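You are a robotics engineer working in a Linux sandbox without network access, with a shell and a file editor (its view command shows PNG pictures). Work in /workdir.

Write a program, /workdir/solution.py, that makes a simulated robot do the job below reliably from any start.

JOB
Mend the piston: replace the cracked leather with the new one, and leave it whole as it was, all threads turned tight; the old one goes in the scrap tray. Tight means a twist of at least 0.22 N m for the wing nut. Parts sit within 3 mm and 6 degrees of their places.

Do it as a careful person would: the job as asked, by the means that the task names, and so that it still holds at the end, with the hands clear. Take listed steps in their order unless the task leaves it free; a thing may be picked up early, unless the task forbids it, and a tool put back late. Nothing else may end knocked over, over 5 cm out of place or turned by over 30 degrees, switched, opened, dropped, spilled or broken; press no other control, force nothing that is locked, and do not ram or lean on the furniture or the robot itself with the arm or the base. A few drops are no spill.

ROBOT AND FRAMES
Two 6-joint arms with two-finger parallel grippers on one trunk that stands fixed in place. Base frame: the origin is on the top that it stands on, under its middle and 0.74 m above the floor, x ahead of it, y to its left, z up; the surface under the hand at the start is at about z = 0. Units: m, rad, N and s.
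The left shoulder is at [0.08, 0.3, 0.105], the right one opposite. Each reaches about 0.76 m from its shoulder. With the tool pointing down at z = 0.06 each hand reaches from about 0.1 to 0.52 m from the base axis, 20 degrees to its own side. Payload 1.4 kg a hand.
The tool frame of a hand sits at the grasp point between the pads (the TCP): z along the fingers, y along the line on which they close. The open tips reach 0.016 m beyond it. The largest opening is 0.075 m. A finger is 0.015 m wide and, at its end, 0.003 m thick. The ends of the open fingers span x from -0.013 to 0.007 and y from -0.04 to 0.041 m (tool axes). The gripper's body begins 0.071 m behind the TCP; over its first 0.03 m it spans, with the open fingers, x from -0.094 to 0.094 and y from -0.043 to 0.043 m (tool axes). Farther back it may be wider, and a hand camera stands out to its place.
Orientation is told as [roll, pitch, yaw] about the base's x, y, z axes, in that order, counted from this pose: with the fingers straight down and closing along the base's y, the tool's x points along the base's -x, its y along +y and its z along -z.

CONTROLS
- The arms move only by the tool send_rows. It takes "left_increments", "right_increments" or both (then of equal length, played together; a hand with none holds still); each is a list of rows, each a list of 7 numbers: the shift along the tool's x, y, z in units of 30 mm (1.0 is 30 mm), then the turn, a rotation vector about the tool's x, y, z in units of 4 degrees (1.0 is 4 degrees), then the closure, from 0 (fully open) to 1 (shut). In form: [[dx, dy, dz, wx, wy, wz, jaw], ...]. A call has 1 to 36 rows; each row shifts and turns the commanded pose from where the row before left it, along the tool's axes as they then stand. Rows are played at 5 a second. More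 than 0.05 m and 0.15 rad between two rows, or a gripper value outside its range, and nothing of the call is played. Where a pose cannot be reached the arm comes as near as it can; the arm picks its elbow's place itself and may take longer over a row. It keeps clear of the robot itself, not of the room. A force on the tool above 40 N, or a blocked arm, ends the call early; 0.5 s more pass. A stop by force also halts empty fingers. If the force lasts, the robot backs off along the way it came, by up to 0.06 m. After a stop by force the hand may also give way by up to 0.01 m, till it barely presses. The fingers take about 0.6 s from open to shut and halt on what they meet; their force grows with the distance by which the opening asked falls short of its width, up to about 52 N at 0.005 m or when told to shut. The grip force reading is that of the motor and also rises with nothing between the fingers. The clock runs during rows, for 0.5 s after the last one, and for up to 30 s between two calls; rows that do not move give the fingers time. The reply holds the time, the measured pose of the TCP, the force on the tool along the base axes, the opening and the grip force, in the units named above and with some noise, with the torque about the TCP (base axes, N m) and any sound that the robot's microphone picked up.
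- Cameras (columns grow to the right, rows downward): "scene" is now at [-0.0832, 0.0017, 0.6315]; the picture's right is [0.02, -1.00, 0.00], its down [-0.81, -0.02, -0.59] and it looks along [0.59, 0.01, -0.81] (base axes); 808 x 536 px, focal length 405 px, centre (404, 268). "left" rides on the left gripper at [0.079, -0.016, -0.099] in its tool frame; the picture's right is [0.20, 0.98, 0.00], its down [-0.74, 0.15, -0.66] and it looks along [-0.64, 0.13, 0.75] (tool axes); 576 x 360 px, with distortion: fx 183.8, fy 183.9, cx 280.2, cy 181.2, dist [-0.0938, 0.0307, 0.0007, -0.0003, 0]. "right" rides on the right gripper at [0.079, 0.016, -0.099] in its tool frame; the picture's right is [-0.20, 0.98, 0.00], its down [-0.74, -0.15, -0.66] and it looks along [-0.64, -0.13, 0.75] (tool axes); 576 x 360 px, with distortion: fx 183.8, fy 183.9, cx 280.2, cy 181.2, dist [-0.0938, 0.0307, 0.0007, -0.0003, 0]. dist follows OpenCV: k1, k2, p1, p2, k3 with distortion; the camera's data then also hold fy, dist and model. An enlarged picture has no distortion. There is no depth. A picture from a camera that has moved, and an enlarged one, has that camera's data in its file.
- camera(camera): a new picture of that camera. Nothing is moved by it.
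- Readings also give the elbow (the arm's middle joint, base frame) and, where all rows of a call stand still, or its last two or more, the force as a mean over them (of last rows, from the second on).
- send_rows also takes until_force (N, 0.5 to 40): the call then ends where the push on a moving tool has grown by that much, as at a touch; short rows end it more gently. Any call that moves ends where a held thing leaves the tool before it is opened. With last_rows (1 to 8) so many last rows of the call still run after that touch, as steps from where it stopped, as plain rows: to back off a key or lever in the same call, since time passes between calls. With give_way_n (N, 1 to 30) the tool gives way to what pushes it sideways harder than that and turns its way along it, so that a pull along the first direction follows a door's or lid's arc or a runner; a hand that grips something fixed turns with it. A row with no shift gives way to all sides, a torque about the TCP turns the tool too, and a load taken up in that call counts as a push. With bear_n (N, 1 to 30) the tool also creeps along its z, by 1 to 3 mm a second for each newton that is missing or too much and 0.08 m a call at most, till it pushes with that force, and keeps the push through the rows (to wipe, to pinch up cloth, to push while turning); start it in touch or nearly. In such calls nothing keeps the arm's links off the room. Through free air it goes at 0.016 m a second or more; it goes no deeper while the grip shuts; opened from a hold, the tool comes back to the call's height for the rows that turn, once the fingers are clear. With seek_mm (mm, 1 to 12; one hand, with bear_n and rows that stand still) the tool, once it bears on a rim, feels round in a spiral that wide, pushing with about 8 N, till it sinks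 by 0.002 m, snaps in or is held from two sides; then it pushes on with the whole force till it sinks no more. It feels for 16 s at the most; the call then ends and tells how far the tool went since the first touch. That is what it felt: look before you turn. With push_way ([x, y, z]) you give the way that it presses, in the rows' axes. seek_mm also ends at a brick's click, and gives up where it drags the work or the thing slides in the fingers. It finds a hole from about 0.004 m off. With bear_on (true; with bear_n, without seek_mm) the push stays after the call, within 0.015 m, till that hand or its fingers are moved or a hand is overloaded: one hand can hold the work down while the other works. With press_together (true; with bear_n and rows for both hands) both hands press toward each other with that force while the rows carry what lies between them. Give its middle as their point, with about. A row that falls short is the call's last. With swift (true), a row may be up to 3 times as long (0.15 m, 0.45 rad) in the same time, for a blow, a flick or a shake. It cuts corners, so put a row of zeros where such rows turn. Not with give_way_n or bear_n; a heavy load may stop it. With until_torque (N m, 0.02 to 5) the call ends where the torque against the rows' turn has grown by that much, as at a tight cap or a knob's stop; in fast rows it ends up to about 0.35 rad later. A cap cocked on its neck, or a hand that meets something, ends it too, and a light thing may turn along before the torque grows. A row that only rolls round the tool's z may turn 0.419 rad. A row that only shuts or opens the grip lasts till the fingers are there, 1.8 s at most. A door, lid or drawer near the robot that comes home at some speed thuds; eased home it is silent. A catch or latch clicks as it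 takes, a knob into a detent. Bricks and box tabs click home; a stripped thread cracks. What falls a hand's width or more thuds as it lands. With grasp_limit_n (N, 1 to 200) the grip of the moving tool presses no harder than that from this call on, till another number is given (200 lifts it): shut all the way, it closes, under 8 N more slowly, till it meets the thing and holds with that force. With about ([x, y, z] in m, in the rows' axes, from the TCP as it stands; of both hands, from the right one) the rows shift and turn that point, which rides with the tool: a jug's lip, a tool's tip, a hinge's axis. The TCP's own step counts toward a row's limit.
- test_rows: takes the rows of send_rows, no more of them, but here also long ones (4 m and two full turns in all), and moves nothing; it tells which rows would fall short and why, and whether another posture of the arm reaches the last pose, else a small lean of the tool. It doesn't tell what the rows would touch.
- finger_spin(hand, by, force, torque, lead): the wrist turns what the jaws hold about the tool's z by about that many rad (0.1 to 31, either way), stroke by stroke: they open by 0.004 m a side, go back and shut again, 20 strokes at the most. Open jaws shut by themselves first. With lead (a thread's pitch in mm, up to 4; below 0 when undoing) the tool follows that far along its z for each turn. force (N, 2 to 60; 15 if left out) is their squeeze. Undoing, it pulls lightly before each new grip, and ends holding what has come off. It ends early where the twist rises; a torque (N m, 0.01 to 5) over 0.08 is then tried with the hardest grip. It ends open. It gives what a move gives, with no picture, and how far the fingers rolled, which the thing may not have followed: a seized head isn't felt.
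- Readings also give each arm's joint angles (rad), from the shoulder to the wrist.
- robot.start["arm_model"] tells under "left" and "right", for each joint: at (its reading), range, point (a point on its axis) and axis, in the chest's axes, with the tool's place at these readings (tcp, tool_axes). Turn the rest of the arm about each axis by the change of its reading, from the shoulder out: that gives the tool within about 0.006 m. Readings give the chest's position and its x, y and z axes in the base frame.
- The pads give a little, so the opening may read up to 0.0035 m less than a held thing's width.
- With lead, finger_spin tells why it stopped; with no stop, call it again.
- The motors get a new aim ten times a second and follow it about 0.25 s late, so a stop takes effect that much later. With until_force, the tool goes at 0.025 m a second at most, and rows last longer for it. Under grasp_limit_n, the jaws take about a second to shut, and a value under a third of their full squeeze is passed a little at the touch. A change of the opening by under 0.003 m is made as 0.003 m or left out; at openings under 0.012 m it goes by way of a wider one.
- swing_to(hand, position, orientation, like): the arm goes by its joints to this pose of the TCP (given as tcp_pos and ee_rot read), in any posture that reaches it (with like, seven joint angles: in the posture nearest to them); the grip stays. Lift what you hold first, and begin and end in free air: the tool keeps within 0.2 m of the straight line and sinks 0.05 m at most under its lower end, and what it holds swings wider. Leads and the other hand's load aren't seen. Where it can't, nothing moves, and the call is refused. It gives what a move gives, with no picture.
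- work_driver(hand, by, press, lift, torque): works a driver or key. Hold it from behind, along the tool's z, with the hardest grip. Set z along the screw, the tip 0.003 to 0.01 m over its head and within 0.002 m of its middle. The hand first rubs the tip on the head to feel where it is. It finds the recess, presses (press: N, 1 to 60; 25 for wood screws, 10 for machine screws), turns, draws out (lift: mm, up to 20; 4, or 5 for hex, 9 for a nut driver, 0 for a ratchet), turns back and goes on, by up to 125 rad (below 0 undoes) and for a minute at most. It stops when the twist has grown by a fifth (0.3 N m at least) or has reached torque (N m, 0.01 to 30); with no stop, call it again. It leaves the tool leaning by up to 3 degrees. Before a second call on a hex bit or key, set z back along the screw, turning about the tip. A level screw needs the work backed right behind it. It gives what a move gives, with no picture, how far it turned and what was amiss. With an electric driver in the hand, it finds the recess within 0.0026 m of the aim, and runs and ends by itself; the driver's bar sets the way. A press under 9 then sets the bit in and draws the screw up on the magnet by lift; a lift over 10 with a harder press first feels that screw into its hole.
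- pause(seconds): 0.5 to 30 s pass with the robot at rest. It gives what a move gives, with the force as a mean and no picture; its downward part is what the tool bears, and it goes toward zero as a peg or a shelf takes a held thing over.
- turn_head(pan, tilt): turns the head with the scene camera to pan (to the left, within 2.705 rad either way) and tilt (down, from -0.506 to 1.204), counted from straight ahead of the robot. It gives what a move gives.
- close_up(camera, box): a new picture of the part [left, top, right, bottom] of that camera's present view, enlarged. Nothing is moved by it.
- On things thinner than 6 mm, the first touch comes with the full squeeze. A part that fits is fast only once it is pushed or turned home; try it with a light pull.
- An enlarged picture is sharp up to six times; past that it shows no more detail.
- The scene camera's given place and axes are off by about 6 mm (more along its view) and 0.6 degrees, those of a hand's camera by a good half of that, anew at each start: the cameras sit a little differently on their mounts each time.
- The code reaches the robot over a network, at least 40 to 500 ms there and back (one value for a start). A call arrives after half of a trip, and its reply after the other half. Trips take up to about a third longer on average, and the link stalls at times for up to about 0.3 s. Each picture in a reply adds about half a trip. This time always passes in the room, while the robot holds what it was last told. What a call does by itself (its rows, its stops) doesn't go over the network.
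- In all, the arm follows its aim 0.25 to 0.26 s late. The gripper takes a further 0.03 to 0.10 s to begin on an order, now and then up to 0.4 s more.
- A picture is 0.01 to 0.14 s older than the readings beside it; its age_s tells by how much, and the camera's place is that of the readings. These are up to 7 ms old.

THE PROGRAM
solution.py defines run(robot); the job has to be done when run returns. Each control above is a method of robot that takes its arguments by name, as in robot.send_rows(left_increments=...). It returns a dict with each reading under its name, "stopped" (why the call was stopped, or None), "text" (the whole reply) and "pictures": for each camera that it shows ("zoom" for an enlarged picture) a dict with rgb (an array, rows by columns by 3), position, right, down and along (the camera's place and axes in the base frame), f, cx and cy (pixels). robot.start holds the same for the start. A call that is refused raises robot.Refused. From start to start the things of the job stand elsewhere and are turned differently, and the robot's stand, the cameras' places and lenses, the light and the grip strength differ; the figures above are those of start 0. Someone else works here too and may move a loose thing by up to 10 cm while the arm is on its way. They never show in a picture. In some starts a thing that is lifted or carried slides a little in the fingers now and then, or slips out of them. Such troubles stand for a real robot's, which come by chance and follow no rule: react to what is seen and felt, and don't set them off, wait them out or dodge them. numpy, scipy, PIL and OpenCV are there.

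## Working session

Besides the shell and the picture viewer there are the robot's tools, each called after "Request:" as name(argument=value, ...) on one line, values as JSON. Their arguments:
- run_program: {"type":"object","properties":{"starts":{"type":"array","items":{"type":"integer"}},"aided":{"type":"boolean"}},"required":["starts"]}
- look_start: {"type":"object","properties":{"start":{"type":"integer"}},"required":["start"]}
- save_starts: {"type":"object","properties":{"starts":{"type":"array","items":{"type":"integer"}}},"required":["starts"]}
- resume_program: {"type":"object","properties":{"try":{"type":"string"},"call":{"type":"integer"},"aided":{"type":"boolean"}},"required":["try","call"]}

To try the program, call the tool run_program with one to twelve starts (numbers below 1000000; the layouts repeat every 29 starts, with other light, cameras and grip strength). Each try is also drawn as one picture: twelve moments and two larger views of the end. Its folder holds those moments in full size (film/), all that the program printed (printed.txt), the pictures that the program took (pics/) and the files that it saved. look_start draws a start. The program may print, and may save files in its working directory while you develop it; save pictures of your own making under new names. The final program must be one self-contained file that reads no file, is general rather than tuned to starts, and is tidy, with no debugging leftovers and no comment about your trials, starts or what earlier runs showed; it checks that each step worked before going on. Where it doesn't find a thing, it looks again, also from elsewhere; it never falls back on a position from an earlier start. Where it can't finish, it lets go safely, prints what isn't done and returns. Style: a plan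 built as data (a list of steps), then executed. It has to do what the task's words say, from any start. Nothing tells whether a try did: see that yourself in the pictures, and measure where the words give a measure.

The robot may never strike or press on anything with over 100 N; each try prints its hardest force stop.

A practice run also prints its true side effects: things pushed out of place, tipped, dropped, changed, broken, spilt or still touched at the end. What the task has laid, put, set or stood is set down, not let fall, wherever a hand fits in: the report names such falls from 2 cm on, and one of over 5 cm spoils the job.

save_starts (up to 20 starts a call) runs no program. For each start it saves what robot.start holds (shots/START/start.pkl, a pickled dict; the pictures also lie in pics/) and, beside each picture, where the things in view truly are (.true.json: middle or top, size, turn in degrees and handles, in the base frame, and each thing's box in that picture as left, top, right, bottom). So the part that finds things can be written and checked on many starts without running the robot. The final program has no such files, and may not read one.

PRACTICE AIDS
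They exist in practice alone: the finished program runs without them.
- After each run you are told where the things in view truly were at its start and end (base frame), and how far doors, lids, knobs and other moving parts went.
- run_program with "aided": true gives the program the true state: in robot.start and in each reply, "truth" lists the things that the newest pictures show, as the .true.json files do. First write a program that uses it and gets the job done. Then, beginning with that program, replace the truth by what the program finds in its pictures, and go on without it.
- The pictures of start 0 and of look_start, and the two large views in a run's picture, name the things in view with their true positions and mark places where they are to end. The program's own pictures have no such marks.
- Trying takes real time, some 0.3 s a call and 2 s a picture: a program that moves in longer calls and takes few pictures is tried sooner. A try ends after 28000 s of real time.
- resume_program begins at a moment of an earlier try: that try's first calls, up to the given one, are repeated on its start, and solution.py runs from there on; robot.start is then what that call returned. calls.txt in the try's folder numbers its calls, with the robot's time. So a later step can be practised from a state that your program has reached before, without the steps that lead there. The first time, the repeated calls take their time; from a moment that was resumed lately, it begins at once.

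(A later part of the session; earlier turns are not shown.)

```bash
cd /workdir/dev && ls && wc -l c[1-9]_*.py && cat c1_base.py c3_parts.py
```

```text
arm0.py
b.sh
bak
c1_base.py
c2_vision.py
c3_parts.py
c4_arm.py
c5_bench.py
c6_job.py
dbg.py
dbg2.py
e.py
e1.py
e10.py
e11.py
e12.py
e13.py
e14.py
e15.py
e2.py
e3.py
e4.py
e5.py
e6.py
e7.py
e8.py
e9.py
ecommon.py
ed.py
fake.py
g1.py
g10.py
g2.py
g3.py
g4.py
g5.py
g6.py
g7.py
g8.py
g9.py
kin.py
last.sh
lg.sh
mont.py
off.py
old_c3.txt
old_c4.txt
ov.py
resume.py
t_scan.py
tr.py
tr2.py
vis0.py
x1.py
x2.py
   92 c1_base.py
  281 c2_vision.py
  124 c3_parts.py
  233 c4_arm.py
  198 c5_bench.py
  562 c6_job.py
 1490 total
"""Mend the piston: strip its rod, swap the cracked leather for the new one, build it up again."""
from contextlib import suppress
from dataclasses import dataclass, replace
from functools import lru_cache

import cv2
import numpy as np
from scipy.spatial.distance import cdist
from scipy.spatial.transform import Rotation

MM = 1e-3
DEG = np.pi / 180
X, Y, Z = np.eye(3)
TOOL_DOWN = np.diag([-1.0, 1.0, -1.0])


class Trouble(Exception):
    """A step did not work out."""


class Stopped(Trouble):
    """The robot ended a move early."""


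# ---------------------------------------------------------------- geometry

def norm(v):
    return float(np.linalg.norm(v))


def unit(v):
    return v / np.maximum(np.linalg.norm(v, axis=-1, keepdims=True), 1e-12)


def rotation(vector):
    return Rotation.from_rotvec(vector).as_matrix()


def rotvec(matrix):
    return Rotation.from_matrix(matrix).as_rotvec()


def angle(a, b):
    return float(np.arctan2(norm(np.cross(a, b)), a @ b))


def swing(a, b):
    """The shortest rotation that takes direction a to direction b."""
    return rotation(unit(np.cross(a, b)) * angle(a, b))


def wrap(value, period=2 * np.pi):
    return (value + period / 2) % period - period / 2


class Pose:
    """A rigid frame with origin p and axes R."""

    def __init__(self, p=(0, 0, 0), R=np.eye(3)):
        self.p, self.R = np.array(p, float), np.array(R, float)

    def __matmul__(self, other):
        return Pose(self(other.p), self.R @ other.R)

    def __call__(self, points):
        return np.asarray(points) @ self.R.T + self.p

    @property
    def axis(self):
        return self.R[:, 2]

    def inverse(self):
        return Pose(-self.R.T @ self.p, self.R.T)

    def shifted(self, by):
        return Pose(self.p + by, self.R)

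    def raised(self, height):
        return self.shifted(self.axis * height)

    def turned(self, matrix, about):
        return Pose(about + matrix @ (self.p - about), matrix @ self.R)

    def toward(self, other, share):
        return Pose(self.p + (other.p - self.p) * share,
                    self.R @ rotation(rotvec(self.R.T @ other.R) * share))


def spun(degrees):
    return Pose(R=rotation(Z * degrees * DEG))


# ---------------------------------------------------------------- the things

@dataclass(frozen=True)
class Grip:
    """How a part is held. Heights count from its foot, sideways offsets from its axis."""
    width: float                # the opening while it is held
    tips: float                 # height of the fingertips
    opening: float              # before and after
    force: float = 40
    give: float = 0.004         # how far the opening may be from the width
    shut: float = 0.0           # the opening that is asked for
    aside: float = 0.0
    tilt: float = 20 * DEG


def balls(points, radius):
    return np.c_[points, np.full(len(points), radius)]


def column(foot, radius, height):
    return balls(np.linspace(foot, foot + Z * height, int(height / radius) + 2), radius)


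def clearance(a, b):
    return float((cdist(a[:, :3], b[:, :3]) - a[:, 3:] - b[:, 3]).min())


class Thing:
    """Something to look for and keep clear of; turns lists the ways it may stand, about the vertical."""

    def __init__(self, name, shape, turns=(0,), bulk=np.zeros((0, 4)), sure=0.45):
        self.name, self.shape = name, shape
        self.sure = sure    # the share of its edges that has to agree with a picture
        self.points = shape.fixed[::max(1, len(shape.fixed) // 120), :3] * MM
        self.height = shape.fixed[:, 2].max() * MM
        self.bulk = np.vstack([balls(self.points, 0.001), bulk])
        self.stances, self.fallen = [spun(turn) for turn in turns], []

    def bulk_at(self, pose):
        return np.c_[pose(self.bulk[:, :3]), self.bulk[:, 3]]

    def base(self, pose):
        """The point under the thing's middle, as low as its lowest edge."""
        return np.r_[pose(Z * self.height / 2)[:2], pose(self.points)[:, 2].min()]

    def lift(self, pose):
        """How far the thing at this pose floats over the table."""
        return float(self.base(pose)[2] - self.points[:, 2].min())


class Part(Thing):
    """A turned part: its sections as (radius, height) in mm, and the height of its foot on the rod.

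    It may fall over by any of the given angles; it is then taken with the second grip."""

    def __init__(self, name, profiles, seat, grip, falls=(), fallen_grip=None, weight=0.0, wing=None, sure=0.45):
        step = min(1.2, np.vstack(profiles)[:, 0].max() / 16)
        super().__init__(name, Shape(profiles, wing, step=step), range(0, 180, 12) if wing else (0,), sure=sure)
        self.profiles, self.seat, self.weight = profiles, seat, weight
        self.grip, self.fallen_grip = grip, fallen_grip
        lying = [spun(turn) @ Pose(R=rotation(X * fall * DEG)) for fall in falls for turn in range(0, 360 if fall < 180 else 1, 20)]
        self.fallen = [pose.shifted(-self.base(pose)) for pose in lying]

    def flipped(self, pose):
        """The frame at the part's other end."""
        return pose @ Pose(Z * self.height, rotation(X * np.pi))

    def handle(self, pose):
        """The upright frame that a grip on the part counts from."""
        if upright(pose):
            return pose
        x, y, z = pose(Z * self.fallen_grip.tips)
        return Pose((x, y, max(z - 0.004, self.base(pose)[2] + 0.003) - self.fallen_grip.tips))


def upright(pose):
    return pose.axis[2] > 0.8


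CUP = np.array([(5.5, 0), (25.3, 0), (27.5, 2.3), (28.5, 15), (25.5, 15), (24, 3.3), (5.5, 3.3)])
SPOOL = np.array([(5.5, 1), (6.5, 0), (21, 0), (22.5, 2), (22.5, 6), (15, 11), (15, 20.5), (24, 23), (24, 30), (5.5, 30)])
SQUASH = Grip(0.033, 0.005, 0.075, force=8, give=0.025, tilt=25 * DEG)      # across a leather
PULL = replace(SQUASH, width=0.052, force=15, give=0.006, shut=0.05)        # the same, without pinching the seat in it
OLD = Part("cracked leather", [CUP], 0.066, SQUASH, [180], SQUASH, sure=0.3)
NEW = Part("new leather", [CUP], 0.066, Grip(0.0036, 0.007, 0.024, give=0.002, aside=0.0265, tilt=35 * DEG), [180], SQUASH)
SEAT = Part("valve seat", [SPOOL], 0.069, Grip(0.047, 0.019, 0.072, force=50),
            [86, 180], Grip(0.046, 0.0265, 0.072, force=50), weight=3.0)
PAIR = Part("valve seat in the cracked leather", [CUP, SPOOL + [0, 3]], 0.066, replace(SEAT.grip, tips=0.022),
            [104, 180], Grip(0.05, 0.0295, 0.075, force=50, give=0.008), weight=3.1)
DISC = Part("valve disc", [[(5.5, 0), (22, 0), (22, 9), (5.5, 9)]], 0.099, Grip(0.0425, 0.0045, 0.068, force=9, give=0.003),
            [90], Grip(0.0425, 0.0045, 0.068, force=9))
WEIGHT = Part("valve weight", [[(5.5, 0), (18.5, 0), (20.5, 2), (20.5, 8), (14, 14), (14, 21), (13, 22), (5.5, 22)]], 0.108,
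              Grip(0.027, 0.014, 0.055), [117, 180], Grip(0.04, 0.005, 0.066, force=50), weight=1.3)
COLLAR = Part("collar", [[(5.5, 0), (9.8, 0), (10.5, 0.7), (10.5, 11.3), (9.8, 12), (5.5, 12)]], 0.130,
              Grip(0.020, 0.003, 0.048), [90], Grip(0.020, 0.006, 0.046))
NUT = Part("wing nut", [[(5.25, 0), (12, 0), (9.5, 13), (5.25, 13)]], 0.142, Grip(0.023, 0.002, 0.052),
           [101, 124], Grip(0.048, 0.016, 0.072, give=0.006), wing=[(11.3, 4), (24, 11.5), (25, 22), (18.5, 24), (9.5, 13)])

ROD = [(0, 57.5), (24, 57.5), (24, 66), (5, 66), (5, 135), (5, 148.5), (4, 149), (4, 152), (0, 152)]
ROD_TOP = 0.152
PITCH = 0.0015
THREAD = np.linspace(NUT.seat, ROD_TOP, 3)      # heights that the nut may have on the rod
VISE = Thing("vise", Shape(lines=[[(33, 59.5, 8), (-33, 59.5, 8), (-33, -59.5, 8), (33, -59.5, 8), (33, 59.5, 8)]], step=3), range(0, 180, 6),
             np.vstack([balls([(x, y, 0.022) for x in (-0.007, 0.007) for y in (-0.014, 0, 0.014)], 0.02), column(Z * 0.04, 0.006, 0.11)]))


@lru_cache(None)
def piston_with(*parts):
    """The rod with these parts on it; only what is round is looked for."""
    profiles = [np.array(profile) + [0, part.seat / MM] for part in parts for profile in part.profiles]
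    return Thing("piston", Shape([ROD] + profiles), bulk=np.vstack([VISE.bulk] + [column(Z * 0.157, 0.025, 0)] * (NUT in parts)), sure=0.35)


TRAY = Thing("scrap tray", Basin([(0, 0), (11.3, 1), (12, 23), (9.2, 23.7), (8, 4.5), (0, 4)], (58, 38), step=2.5), turns=range(0, 180, 9))
TRAY_INSIDE = np.array([0.067, 0.047])
TRAY_FLOOR = 0.004
LEAFLET = Thing("leaflet", Shape(lines=[[(0, -210, 2), (0, 210, 2), (152, 210, 265), (152, -210, 265), (0, -210, 2)]], step=8),
                turns=range(-32, 33, 4),
                bulk=balls([(0.008 + 0.152 * up, y, 0.265 * up) for up in np.linspace(0, 1, 16) for y in np.linspace(-0.2, 0.2, 21)], 0.012))
FINGERS = Thing("fingers", Shape(lines=[[(6.1, s * 45.4, -13), (7.4, s * 39.1, 12.3), (7.4, s * 37.5, 12.3), (-4.2, s * 37.7, 13.7),
                                         (-16, s * 37.5, -0.4)] for s in (-1, 1)], step=0.4))
TIP = np.array([0.0015, 0, 0.013])      # between the fingertips, in the tool's frame
```

```bash
cd /workdir/dev && cat c4_arm.py c5_bench.py
```

```text
# ---------------------------------------------------------------- moving

def hand_axes(heading, tilt=0.0, up=Z):
    """Tool axes with the fingers down, leaning toward the heading, and the camera behind them."""
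    return swing(Z, up) @ rotation(Z * heading) @ rotation(-Y * tilt) @ TOOL_DOWN


def gripping(pose, grip, heading):
    """The tool's pose for this grip on a part at this pose; its upper end counts as its top."""
    R = hand_axes(heading, grip.tilt, pose.axis)
    return Pose(pose([0, 0, grip.tips]) - R @ (TIP + Y * grip.aside), R)


class Arm:
    """One arm with its gripper and hand camera. All poses are in the frame of its own readings."""
    JOINTS = [0, 1, 3, 4, 5, 6]
    FRICTION = np.array([6, 10, 11, 8, 6, 4]) * 1e-3    # how far each joint trails its command, rad
    STIFFNESS = np.array([80, 80, 80, 10, 10, 10])      # N m per rad
    OPEN = 0.075
    FINGER = np.array([(1, 2, 9, 6), (-3, 7, -8, 11), (-6, 16, -30, 19), (-8, 28, -58, 29)]) * MM
    BODY = np.array([(0, -50, -90, 40), (0, 0, -90, 40), (0, 50, -90, 40), (0, 0, -130, 40), (0, 0, -170, 40), (50, 0, -110, 20)]) * MM

    def __init__(self, robot, side, hints):
        self.robot, self.side, self.hints = robot, side, hints
        start = robot.start
        model, chest = start["arm_model"][side], np.array(start["chest position"])
        self.rest, self.range = np.array(model["at"])[self.JOINTS], np.array(model["range"])[self.JOINTS]
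        self.pivots, self.axes = np.array(model["point"])[self.JOINTS] + chest, unit(np.array(model["axis"])[self.JOINTS])
        self.rest_pose = Pose(model["tcp"] + chest, Rotation.from_matrix(np.array(model["tool_axes"]).T).as_matrix())
        self.base = self.pivots[0] * [1, 1, 0]
        self.outward = np.sign(self.base[1])
        self.other = None
        self.barred = []                # poses that the robot would not take
        self.part = self.held = None    # what it holds, and that part's pose in the tool's frame
        self.read(start)
        self.command, self.adrift, self.aside = self.pose, False, False
        self.bias, self.friction, self.way = np.zeros(6), self.FRICTION, np.zeros(6)
        self.closure, self.opening = 0.0, self.OPEN
        self.camera = Camera(robot, side)
        self.mount = self.pose.inverse() @ self.camera.whole.camera
        self.mount_error = np.zeros(3)

    def read(self, reply):
        side = self.side
        self.pose = Pose(reply[f"{side}_tcp_pos"], Rotation.from_euler("xyz", reply[f"{side}_ee_rot"]).as_matrix() @ TOOL_DOWN)
        self.joints = self.solve(self.pose, np.array(reply[f"{side}_joint angles"])[self.JOINTS])
        self.torque = np.array(reply[f"{side}_wrist_torque"])
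        self.gap = reply[f"{side}_finger_gap"]

    def zoom(self, points, margin):
        self.camera.whole.camera = self.pose @ self.mount.shifted(self.mount_error)
        self.camera.shift = self.pose.R @ self.mount_error
        return self.camera.zoom(points, margin)

    def bearing(self, point):
        return float(np.arctan2(*(point - self.base)[1::-1]))

    def forward(self, joints):
        """The tool's pose at these joint angles, its Jacobian, and the joints' places."""
        frame, pivots, axes = Pose(), [], []
        turns = Rotation.from_rotvec(self.axes * (joints - self.rest)[:, None]).as_matrix()
        for pivot, axis, turn in zip(self.pivots, self.axes, turns):
            pivots.append(frame(pivot))
            axes.append(frame.R @ axis)
            frame = frame @ Pose(pivot - turn @ pivot, turn)
        pose = frame @ self.rest_pose
        return pose, np.c_[np.cross(axes, pose.p - np.array(pivots)), axes].T, pivots

    def solve(self, pose, joints=None):
        """The joint angles for a pose, near the given ones; NaN where there are none."""
        if joints is None:
            joints = self.rest + np.eye(6)[0] * self.axes[0, 2] * self.bearing(pose([0, 0, -0.1]))
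        for _ in range(25):
            now, jacobian, _ = self.forward(joints)
            error = np.r_[pose.p - now.p, rotvec(pose.R @ now.R.T)]
            if norm(error) < 1e-5:
                return joints
            step = np.linalg.solve(jacobian.T @ jacobian + 1e-6 * np.eye(6), jacobian.T @ error)
            joints = joints + step / max(1, abs(step).max() / 0.4)
        return joints * np.nan

    def sag(self, joints):
        """The lead that the joints need to bear what the hand holds."""
        if not self.part:
            return np.zeros(6)
        pose, jacobian, _ = self.forward(joints)
        return jacobian.T @ np.r_[Z, np.cross(pose.R @ TIP, Z)] * self.part.weight / self.STIFFNESS

    def slack(self, joints):
        """How far the joint that is nearest to its end stays from it."""
        if np.isnan(joints).any():
            return -1.0
        joints = joints + self.sag(joints)
        return float(np.minimum(joints - self.range[:, 0], self.range[:, 1] - joints).min())

    def within_reach(self, pose):
        """The pose, leant outward about the fingertips as far as the wrist needs it."""
        axis = unit(np.cross(pose.p - self.base, Z))
        for lean in np.r_[0:10, 10:50:4] * DEG:
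            leant = pose.turned(rotation(axis * lean), pose(TIP / 2))
            if self.slack(self.solve(leant)) > 0.03:
                return leant
        raise Trouble("a pose is out of reach")

    def placing(self, frame, heading):
        """The tool's pose that stands the held part on the frame, with that end up which faces the hand."""
        held = self.held if self.held.axis[2] < 0 else self.part.flipped(self.held)
        R = hand_axes(heading, 0, frame.axis)
        R = swing(R @ held.axis, frame.axis) @ R
        return Pose(frame.p - R @ held.p, R)

    def resting(self, spot):
        """Tool poses that rest the held part on the spot, as nearly upright as the hand can get it."""
        axis = self.held.axis * (-np.sign(self.held.axis[2]) if self.part is OLD else 1)
        tilt = max(np.arange(-55, 41) * DEG, key=lambda tilt: (hand_axes(0, tilt) @ axis)[2])
        R = hand_axes(0, tilt)
        stands = angle(R @ axis, Z) < 12 * DEG
        R = swing(R @ axis, Z) @ R if stands else R
        turns = (0, 15, -15, 45, -45) if stands and tilt > -5 * DEG else (90, -90, 75, -75)
        axes = [Pose(R=rotation(Z * (self.bearing(spot) + turn * DEG)) @ R) for turn in turns]
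        return [pose.shifted(spot - self.part.base(pose @ self.held)) for pose in axes]

    def bulk(self, joints, gap):
        """Balls that cover the hand with what it holds, the forearm, and the upper arm."""
        pose, _, pivots = self.forward(joints)
        finger = self.FINGER + [0, gap / 2, 0, 0]
        hand = np.vstack([finger, finger * [1, -1, 1, 1], self.BODY, [*self.mount.p, 0.024]]
                         + ([self.part.bulk_at(self.held)[::3]] if self.part else []))
        return (np.c_[pose(hand[:, :3]), hand[:, 3]], balls([*np.linspace(pivots[2], pivots[3], 6), pivots[4]], 0.04),
                balls(np.linspace(pivots[1], pivots[2], 10), 0.048))

    def room(self, joints, gap, obstacles, floor=0.0):
        """How far the arm stays from the obstacles, from itself and from the table."""
        hand, forearm, upper_arm = self.bulk(joints, gap)
        own = np.vstack([hand, forearm])
        return min(clearance(own, obstacles), clearance(hand, upper_arm), float((own[:, 2] - own[:, 3]).min()) - floor)

    def play(self, commands, **options):
        """Play commanded poses as rows."""
        poses = [self.command]
        for command in commands:
            start = poses[-1]
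            n = int(max(norm(command.p - start.p) / 0.048, norm(rotvec(start.R.T @ command.R)) / 0.148)) + 1
            poses += [start.toward(command, k / n) for k in range(1, n + 1)]
        for first in range(0, len(poses) - 1, 36):
            batch = poses[first:first + 37]
            steps = [a.inverse() @ b for a, b in zip(batch, batch[1:])]
            rows = [[float(v) for v in (*step.p / 0.03, *rotvec(step.R) / (4 * DEG), self.closure)] for step in steps]
            reply = self.robot.send_rows(**{f"{self.side}_increments": rows}, **options)
            self.read(reply)
            self.other.read(reply)
            self.command, short = batch[-1], "out of reach" in reply["text"]
            self.barred += batch[-1:] * short
            trouble = reply["stopped"] or short and "the arm fell short"
            for arm in (self, self.other):
                if trouble:
                    arm.command, arm.adrift = arm.pose, True
            if self.part and self.gap < min(0.4 * self.part.grip.width, 0.006):
                trouble = f"the {self.part.name} slipped from the fingers"
                self.hints[self.part], self.part = self.pose.p, None
            if trouble:
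                raise Stopped(trouble)

    def resync(self):
        """After a stop, give the command a known pose again. The hand has to be in free air."""
        if self.adrift:
            pose, like = self.pose, np.zeros(7)
            like[self.JOINTS] = self.joints
            with suppress(self.robot.Refused):
                self.read(self.robot.swing_to(hand=self.side, position=pose.p.tolist(), like=like.tolist(),
                                              orientation=Rotation.from_matrix(pose.R @ TOOL_DOWN).as_euler("xyz").tolist()))
                self.command, self.adrift = pose, False

    def follow(self, path, free=False):
        """Go through the joint angles, leading each joint by its friction and its load.

        If the hand is free, touching nothing, the error that is left corrects these leads."""
        commands, last = [], self.joints
        for joints in path:
            moving = abs(joints - last) > 7e-4
            self.way, last = np.where(moving, np.sign(joints - last), self.way), np.where(moving, joints, last)
            aim = joints + self.sag(joints) + self.bias + self.friction * self.way
            commands.append(self.forward(np.clip(aim, self.range[:, 0] + 0.002, self.range[:, 1] - 0.002))[0])
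        self.play(commands + commands[-1:])
        if free:
            error = np.nan_to_num(path[-1] - self.joints)
            self.bias = np.clip(self.bias + 0.6 * np.clip(error, -0.025, 0.025), -0.045, 0.045)
            self.friction = np.clip(self.friction + 0.25 * np.clip(error, -0.005, 0.005) * self.way, 0.4 * self.FRICTION, 1.8 * self.FRICTION)

    def line(self, goals, joints, step=0.02):
        """Joint angles along straight lines through the goals."""
        path, start = [], self.forward(joints)[0]
        for goal in goals:
            n = int(max(norm(goal.p - start.p) / step, norm(rotvec(start.R.T @ goal.R)) / 0.14)) + 1
            for k in range(1, n + 1):
                joints = self.solve(start.toward(goal, k / n), joints)
                if self.slack(joints) < -0.1:
                    raise Trouble("a pose is out of reach")
                path.append(joints)
            start = goal
        return path

    def move(self, *goals, step=0.005, free=False):
        self.follow(self.line(goals, self.joints, step), free)

    def relax(self):
        """Stop pressing on whatever the hand touches."""
        self.way = np.zeros(6)
        self.move(self.pose)

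    def route(self, goal, height):
        """Joint angles that rise to the height, swing over and sink to the goal."""
        first, last = [self.within_reach(pose.shifted(Z * (height - pose.p[2]))) if pose.p[2] < height else pose
                       for pose in (self.pose, goal)]
        rise, over = self.line([first], self.joints), self.solve(last)
        if self.slack(over) < 0:
            raise Trouble("a pose is out of reach")
        n = int(max(norm(last.p - first.p) / 0.02, abs(over - rise[-1]).max() / 0.1)) + 1
        return rise + list(np.linspace(rise[-1], over, n + 1)[1:]) + self.line([goal], over)

    def open(self, opening=None):
        """Open the fingers; by default as far as they were before they shut."""
        self.opening = opening or self.opening
        self.closure, self.part = 1 - self.opening / self.OPEN, None
        self.play([self.command] * 2)

    def shut(self, grip):
        self.closure = 1 - grip.shut / self.OPEN
        self.play([self.command] * 2, grasp_limit_n=grip.force)
        if abs(self.gap - grip.width) > grip.give:
            raise Trouble("the fingers did not close on the part")


# ---------------------------------------------------------------- the bench

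def headings(middle, widest=120):
    """Headings about a middle one, the nearest first."""
    return [middle + turn * DEG for turn in sorted(range(-widest, widest + 1, 15), key=abs)]


def apart(a, b):
    return norm((a - b)[:2])


class Bench:
    """What stands where, how to find it, and how to get about between the things."""
    AMPLE, SCANT = 0.025, 0.008     # room around the hand

    def __init__(self, robot):
        self.places = {}    # poses of the things that are known to be on the table
        self.hints = {}     # where things were last
        self.arms = left, right = Arm(robot, "left", self.hints), Arm(robot, "right", self.hints)
        left.other, right.other = right, left
        self.head = Camera(robot, "scene")
        self.stack = [PAIR, DISC, WEIGHT, COLLAR, NUT]
        self.rod = None

    @property
    def piston(self):
        return piston_with(*self.stack)

    def obstacles(self, ignore=None):
        """Balls that cover the head's mast, the arms' feet and all that stands on the table."""
        things = {**self.places, **({self.piston: self.rod} if self.rod else {})}
        feet = [balls(arm.base + np.outer(np.linspace(-0.09, 0.09, 9), Y), 0.06) for arm in self.arms]
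        return np.vstack([column(np.zeros(3), 0.052, 0.6), *feet] + [thing.bulk_at(pose) for thing, pose in things.items() if thing is not ignore])

    def choose(self, arm, options, poses, gap, obstacles=None, floor=-0.06, least=SCANT):
        """The first option whose tool poses are well in reach and have ample room, else the best; and its room."""
        obstacles, best = self.obstacles() if obstacles is None else obstacles, (None, least)
        for option in options:
            room = self.AMPLE
            for pose in poses(option):
                joints = arm.solve(pose)
                barred = any(norm(pose.p - bar.p) < 0.05 and norm(pose.R - bar.R) < 0.15 for bar in arm.barred)
                room = -1.0 if barred or arm.slack(joints) < 0.04 else min(room, 0.2 * arm.slack(joints))
                if room > best[1]:
                    room = min(room, arm.room(joints, gap, obstacles, floor))
                if room <= best[1]:
                    break
            else:
                best = option, room
                if room == self.AMPLE:
                    break
        return best

    def go(self, arm, goal):
        """Go to a pose through free air, no higher than it takes."""
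        arm.resync()
        arm.aside, other = False, arm.other
        obstacles, best = np.vstack([self.obstacles(), *other.bulk(other.joints, other.gap)]), (-1.0, None)
        for height in (0.0, 0.07, 0.11, 0.15, 0.19, 0.22, 0.25, 0.29):
            try:
                path = arm.route(goal, height)
            except Trouble:
                continue
            rooms = [arm.room(joints, arm.gap, obstacles) for joints in path]
            spare = min(rooms) - min(self.AMPLE, rooms[0], rooms[-1])
            if spare > -0.003:
                return arm.follow(path, free=True)
            if min(rooms) > max(best[0], self.SCANT):
                best = min(rooms), path
        if best[1] is None:
            raise Trouble("no free way for the arm")
        arm.follow(best[1], free=True)

    def retire(self, arm):
        """Take the hand aside, high over the table."""
        if not arm.aside:
            heading = arm.outward * 25 * DEG
            self.go(arm, Pose(arm.base + rotation(Z * heading) @ (0.21, 0, 0.16), hand_axes(heading, 15 * DEG)))
            arm.aside = True

    def travel(self, arm, goal):
        """Go to a pose, once the other hand has made way."""
        self.retire(arm.other)
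        self.go(arm, goal)

    def see(self, arm, thing, guess, reach=0.006, stances=(Pose(),)):
        """Take a close picture of the thing, and give its pose."""
        view = arm.zoom(guess(thing.points), reach + 0.05 * (thing is TRAY))
        view.covers = [(arm.part.shape, arm.pose @ arm.held)] if arm.part else []
        share, pose = locate(view, thing.shape, [guess @ stance for stance in stances], reach, reach)
        if share < thing.sure:
            raise Trouble(f"the {thing.name} is not where it was expected")
        return pose

    def look_out(self, arm, point, turn):
        """Bring the hand camera to where it overlooks the table around a point; tells whether it could."""
        def poses(heading):
            return [Pose(point + rotation(Z * heading) @ (-0.09, 0, height), hand_axes(heading, 8 * DEG))]

        for height in (0.14, 0.19):
            heading, _ = self.choose(arm, headings(arm.bearing(point) + turn, 30), poses, arm.gap)
            if heading is not None:
                with suppress(Trouble):
                    self.travel(arm, poses(heading)[0])
                    return True
        return False

    def outlooks(self, hint):
        """Bring one camera after the other into place; yields it with the area that it is to search."""
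        def from_hands(point, turn):
            for arm in sorted(self.arms, key=lambda each: (each.part is not None, apart(each.base, point))):
                if self.look_out(arm, point, turn):
                    yield arm, point, (0.12, 0.12), 0.04
                    return

        table = (0.28, 0.0), (0.21, 0.48), 0.06
        if hint is not None:
            yield from from_hands(hint * [1, 1, 0], 0)
        yield self.head, *table
        for arm in self.arms:
            self.retire(arm)
        yield self.head, *table
        tiles = sorted(grid((0.32, 0), (0.2, 0.5), 0.2), key=lambda tile: 0 if hint is None else apart(tile, hint))
        for tile in tiles:
            yield self.head, tile, (0.12, 0.12), 0.06
        for turn in (0, 50 * DEG, -50 * DEG):
            for tile in tiles:
                yield from from_hands(tile, turn)

    def may_stand(self, thing, pose, view):
        """Whether a thing that seems to be there is on the table, and not another thing or a picture of one."""
        eye, foot = view.camera.p, grounded(view, pose, Pose()).p
        if LEAFLET in self.places and cdist(np.linspace(eye, foot, 100), self.places[LEAFLET](LEAFLET.bulk[:, :3])).min() < 0.017:
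            return False
        if thing in (OLD, NEW) and (view.warmth(pose(thing.points * [0.8, 0.8, 1])) > 0.2) != (thing is NEW):
            return False
        if thing is TRAY and self.rod and apart(foot, self.rod.p) < 0.07:
            return False
        return abs(thing.lift(pose)) < 0.045 and all(apart(pose.p, other.p) > 0.025 for known, other in self.places.items() if known is not TRAY)

    def find(self, thing):
        """Search the table for a thing, and give its pose."""
        for camera, middle, reach, spacing in self.outlooks(self.hints.get(thing)):
            view, fits = camera.zoom(grid(middle, reach, spacing), 0.03), []
            guesses = scan(view, thing.shape, thing.stances + thing.fallen, middle, reach, spacing)
            for guess in [guess for guess in guesses if self.may_stand(thing, guess, view)][:4]:
                close = camera.zoom(guess(thing.points), 0.012 + 0.05 * (thing is TRAY))
                share, pose = locate(close, thing.shape, [guess], 0.012, 0.02)
                if share > thing.sure + 0.12 and self.may_stand(thing, pose, view):
                    fits.append((share, pose))
            if fits:
                pose = max(fits, key=lambda fit: fit[0])[1]
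                return grounded(view, pose, pose.shifted(-Z * thing.lift(pose))) if camera is self.head else pose
        raise Trouble(f"the {thing.name} is nowhere to be seen")

    def place_of(self, thing):
        if thing not in self.places:
            self.places[thing] = self.find(thing)
        return self.places[thing]

    def confirm(self, arm, thing, reach, stances=(Pose(),)):
        """See a thing again where it was; if it has gone, it will be searched for."""
        guess = self.places.pop(thing)
        self.hints[thing] = guess.p
        self.places[thing] = self.see(arm, thing, guess, reach, stances)
        return self.places[thing]

    def free_spot(self, arm, taker):
        """The pose in which the arm sets down what it holds on a clear spot, where the taker can get it."""
        obstacles = self.obstacles()
        low = obstacles[obstacles[:, 2] < 0.08] * [1, 1, 0, 1]
        spots = sorted(grid((0.28, 0), (0.12, 0.5), 0.02), key=lambda spot: apart(spot, self.rod.p) + 0.7 * apart(spot, taker.base))
        for clear in (0.08, 0.06, 0.045):
            for spot in spots:
                if clearance(balls([spot], 0), low) > clear and all(0.2 < apart(spot, each.base) < 0.45 for each in (arm, taker)):
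                    goal, room = self.choose(arm, arm.resting(spot), lambda pose: [pose], arm.opening, obstacles)
                    if room > 0.25 * clear and self.best_grip(taker, arm.part, Pose(spot), arm.part.grip)[1] > 0.25 * clear:
                        return goal
        raise Trouble("no free spot on the table")

    def best_grip(self, arm, part, pose, grip, heading=None, least=SCANT):
        """The side and heading for taking a part off the table with this grip, and the room that they leave."""
        heading = arm.bearing(pose.p) if heading is None else heading
        along = np.cross(pose.R[:, 0], Z) if part is NUT else pose.axis
        along = np.arctan2(along[1], along[0])
        if abs(pose.axis[2]) < 0.8:     # on its side: the hand comes from its top end
            top = along + np.pi * (np.cos(np.arctan2(pose.axis[1], pose.axis[0]) - along) < 0)
            ways = [top + np.pi * (grip.tilt > 0)]
        elif part is NUT:
            ways = sorted([along + turn * DEG for turn in (90, -90)], key=lambda way: abs(wrap(way - heading)))
        else:
            ways = headings(heading)
        obstacles = self.obstacles(part)
        return self.choose(arm, [(replace(grip, aside=aside), way) for way in ways for aside in {grip.aside, -grip.aside}],
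                           lambda option: [gripping(part.handle(pose).raised(lift), *option) for lift in (0, 0.03, 0.06)], grip.opening,
                           obstacles[obstacles[:, 2] + obstacles[:, 3] > part.base(pose)[2] + 0.005], least=least)
```

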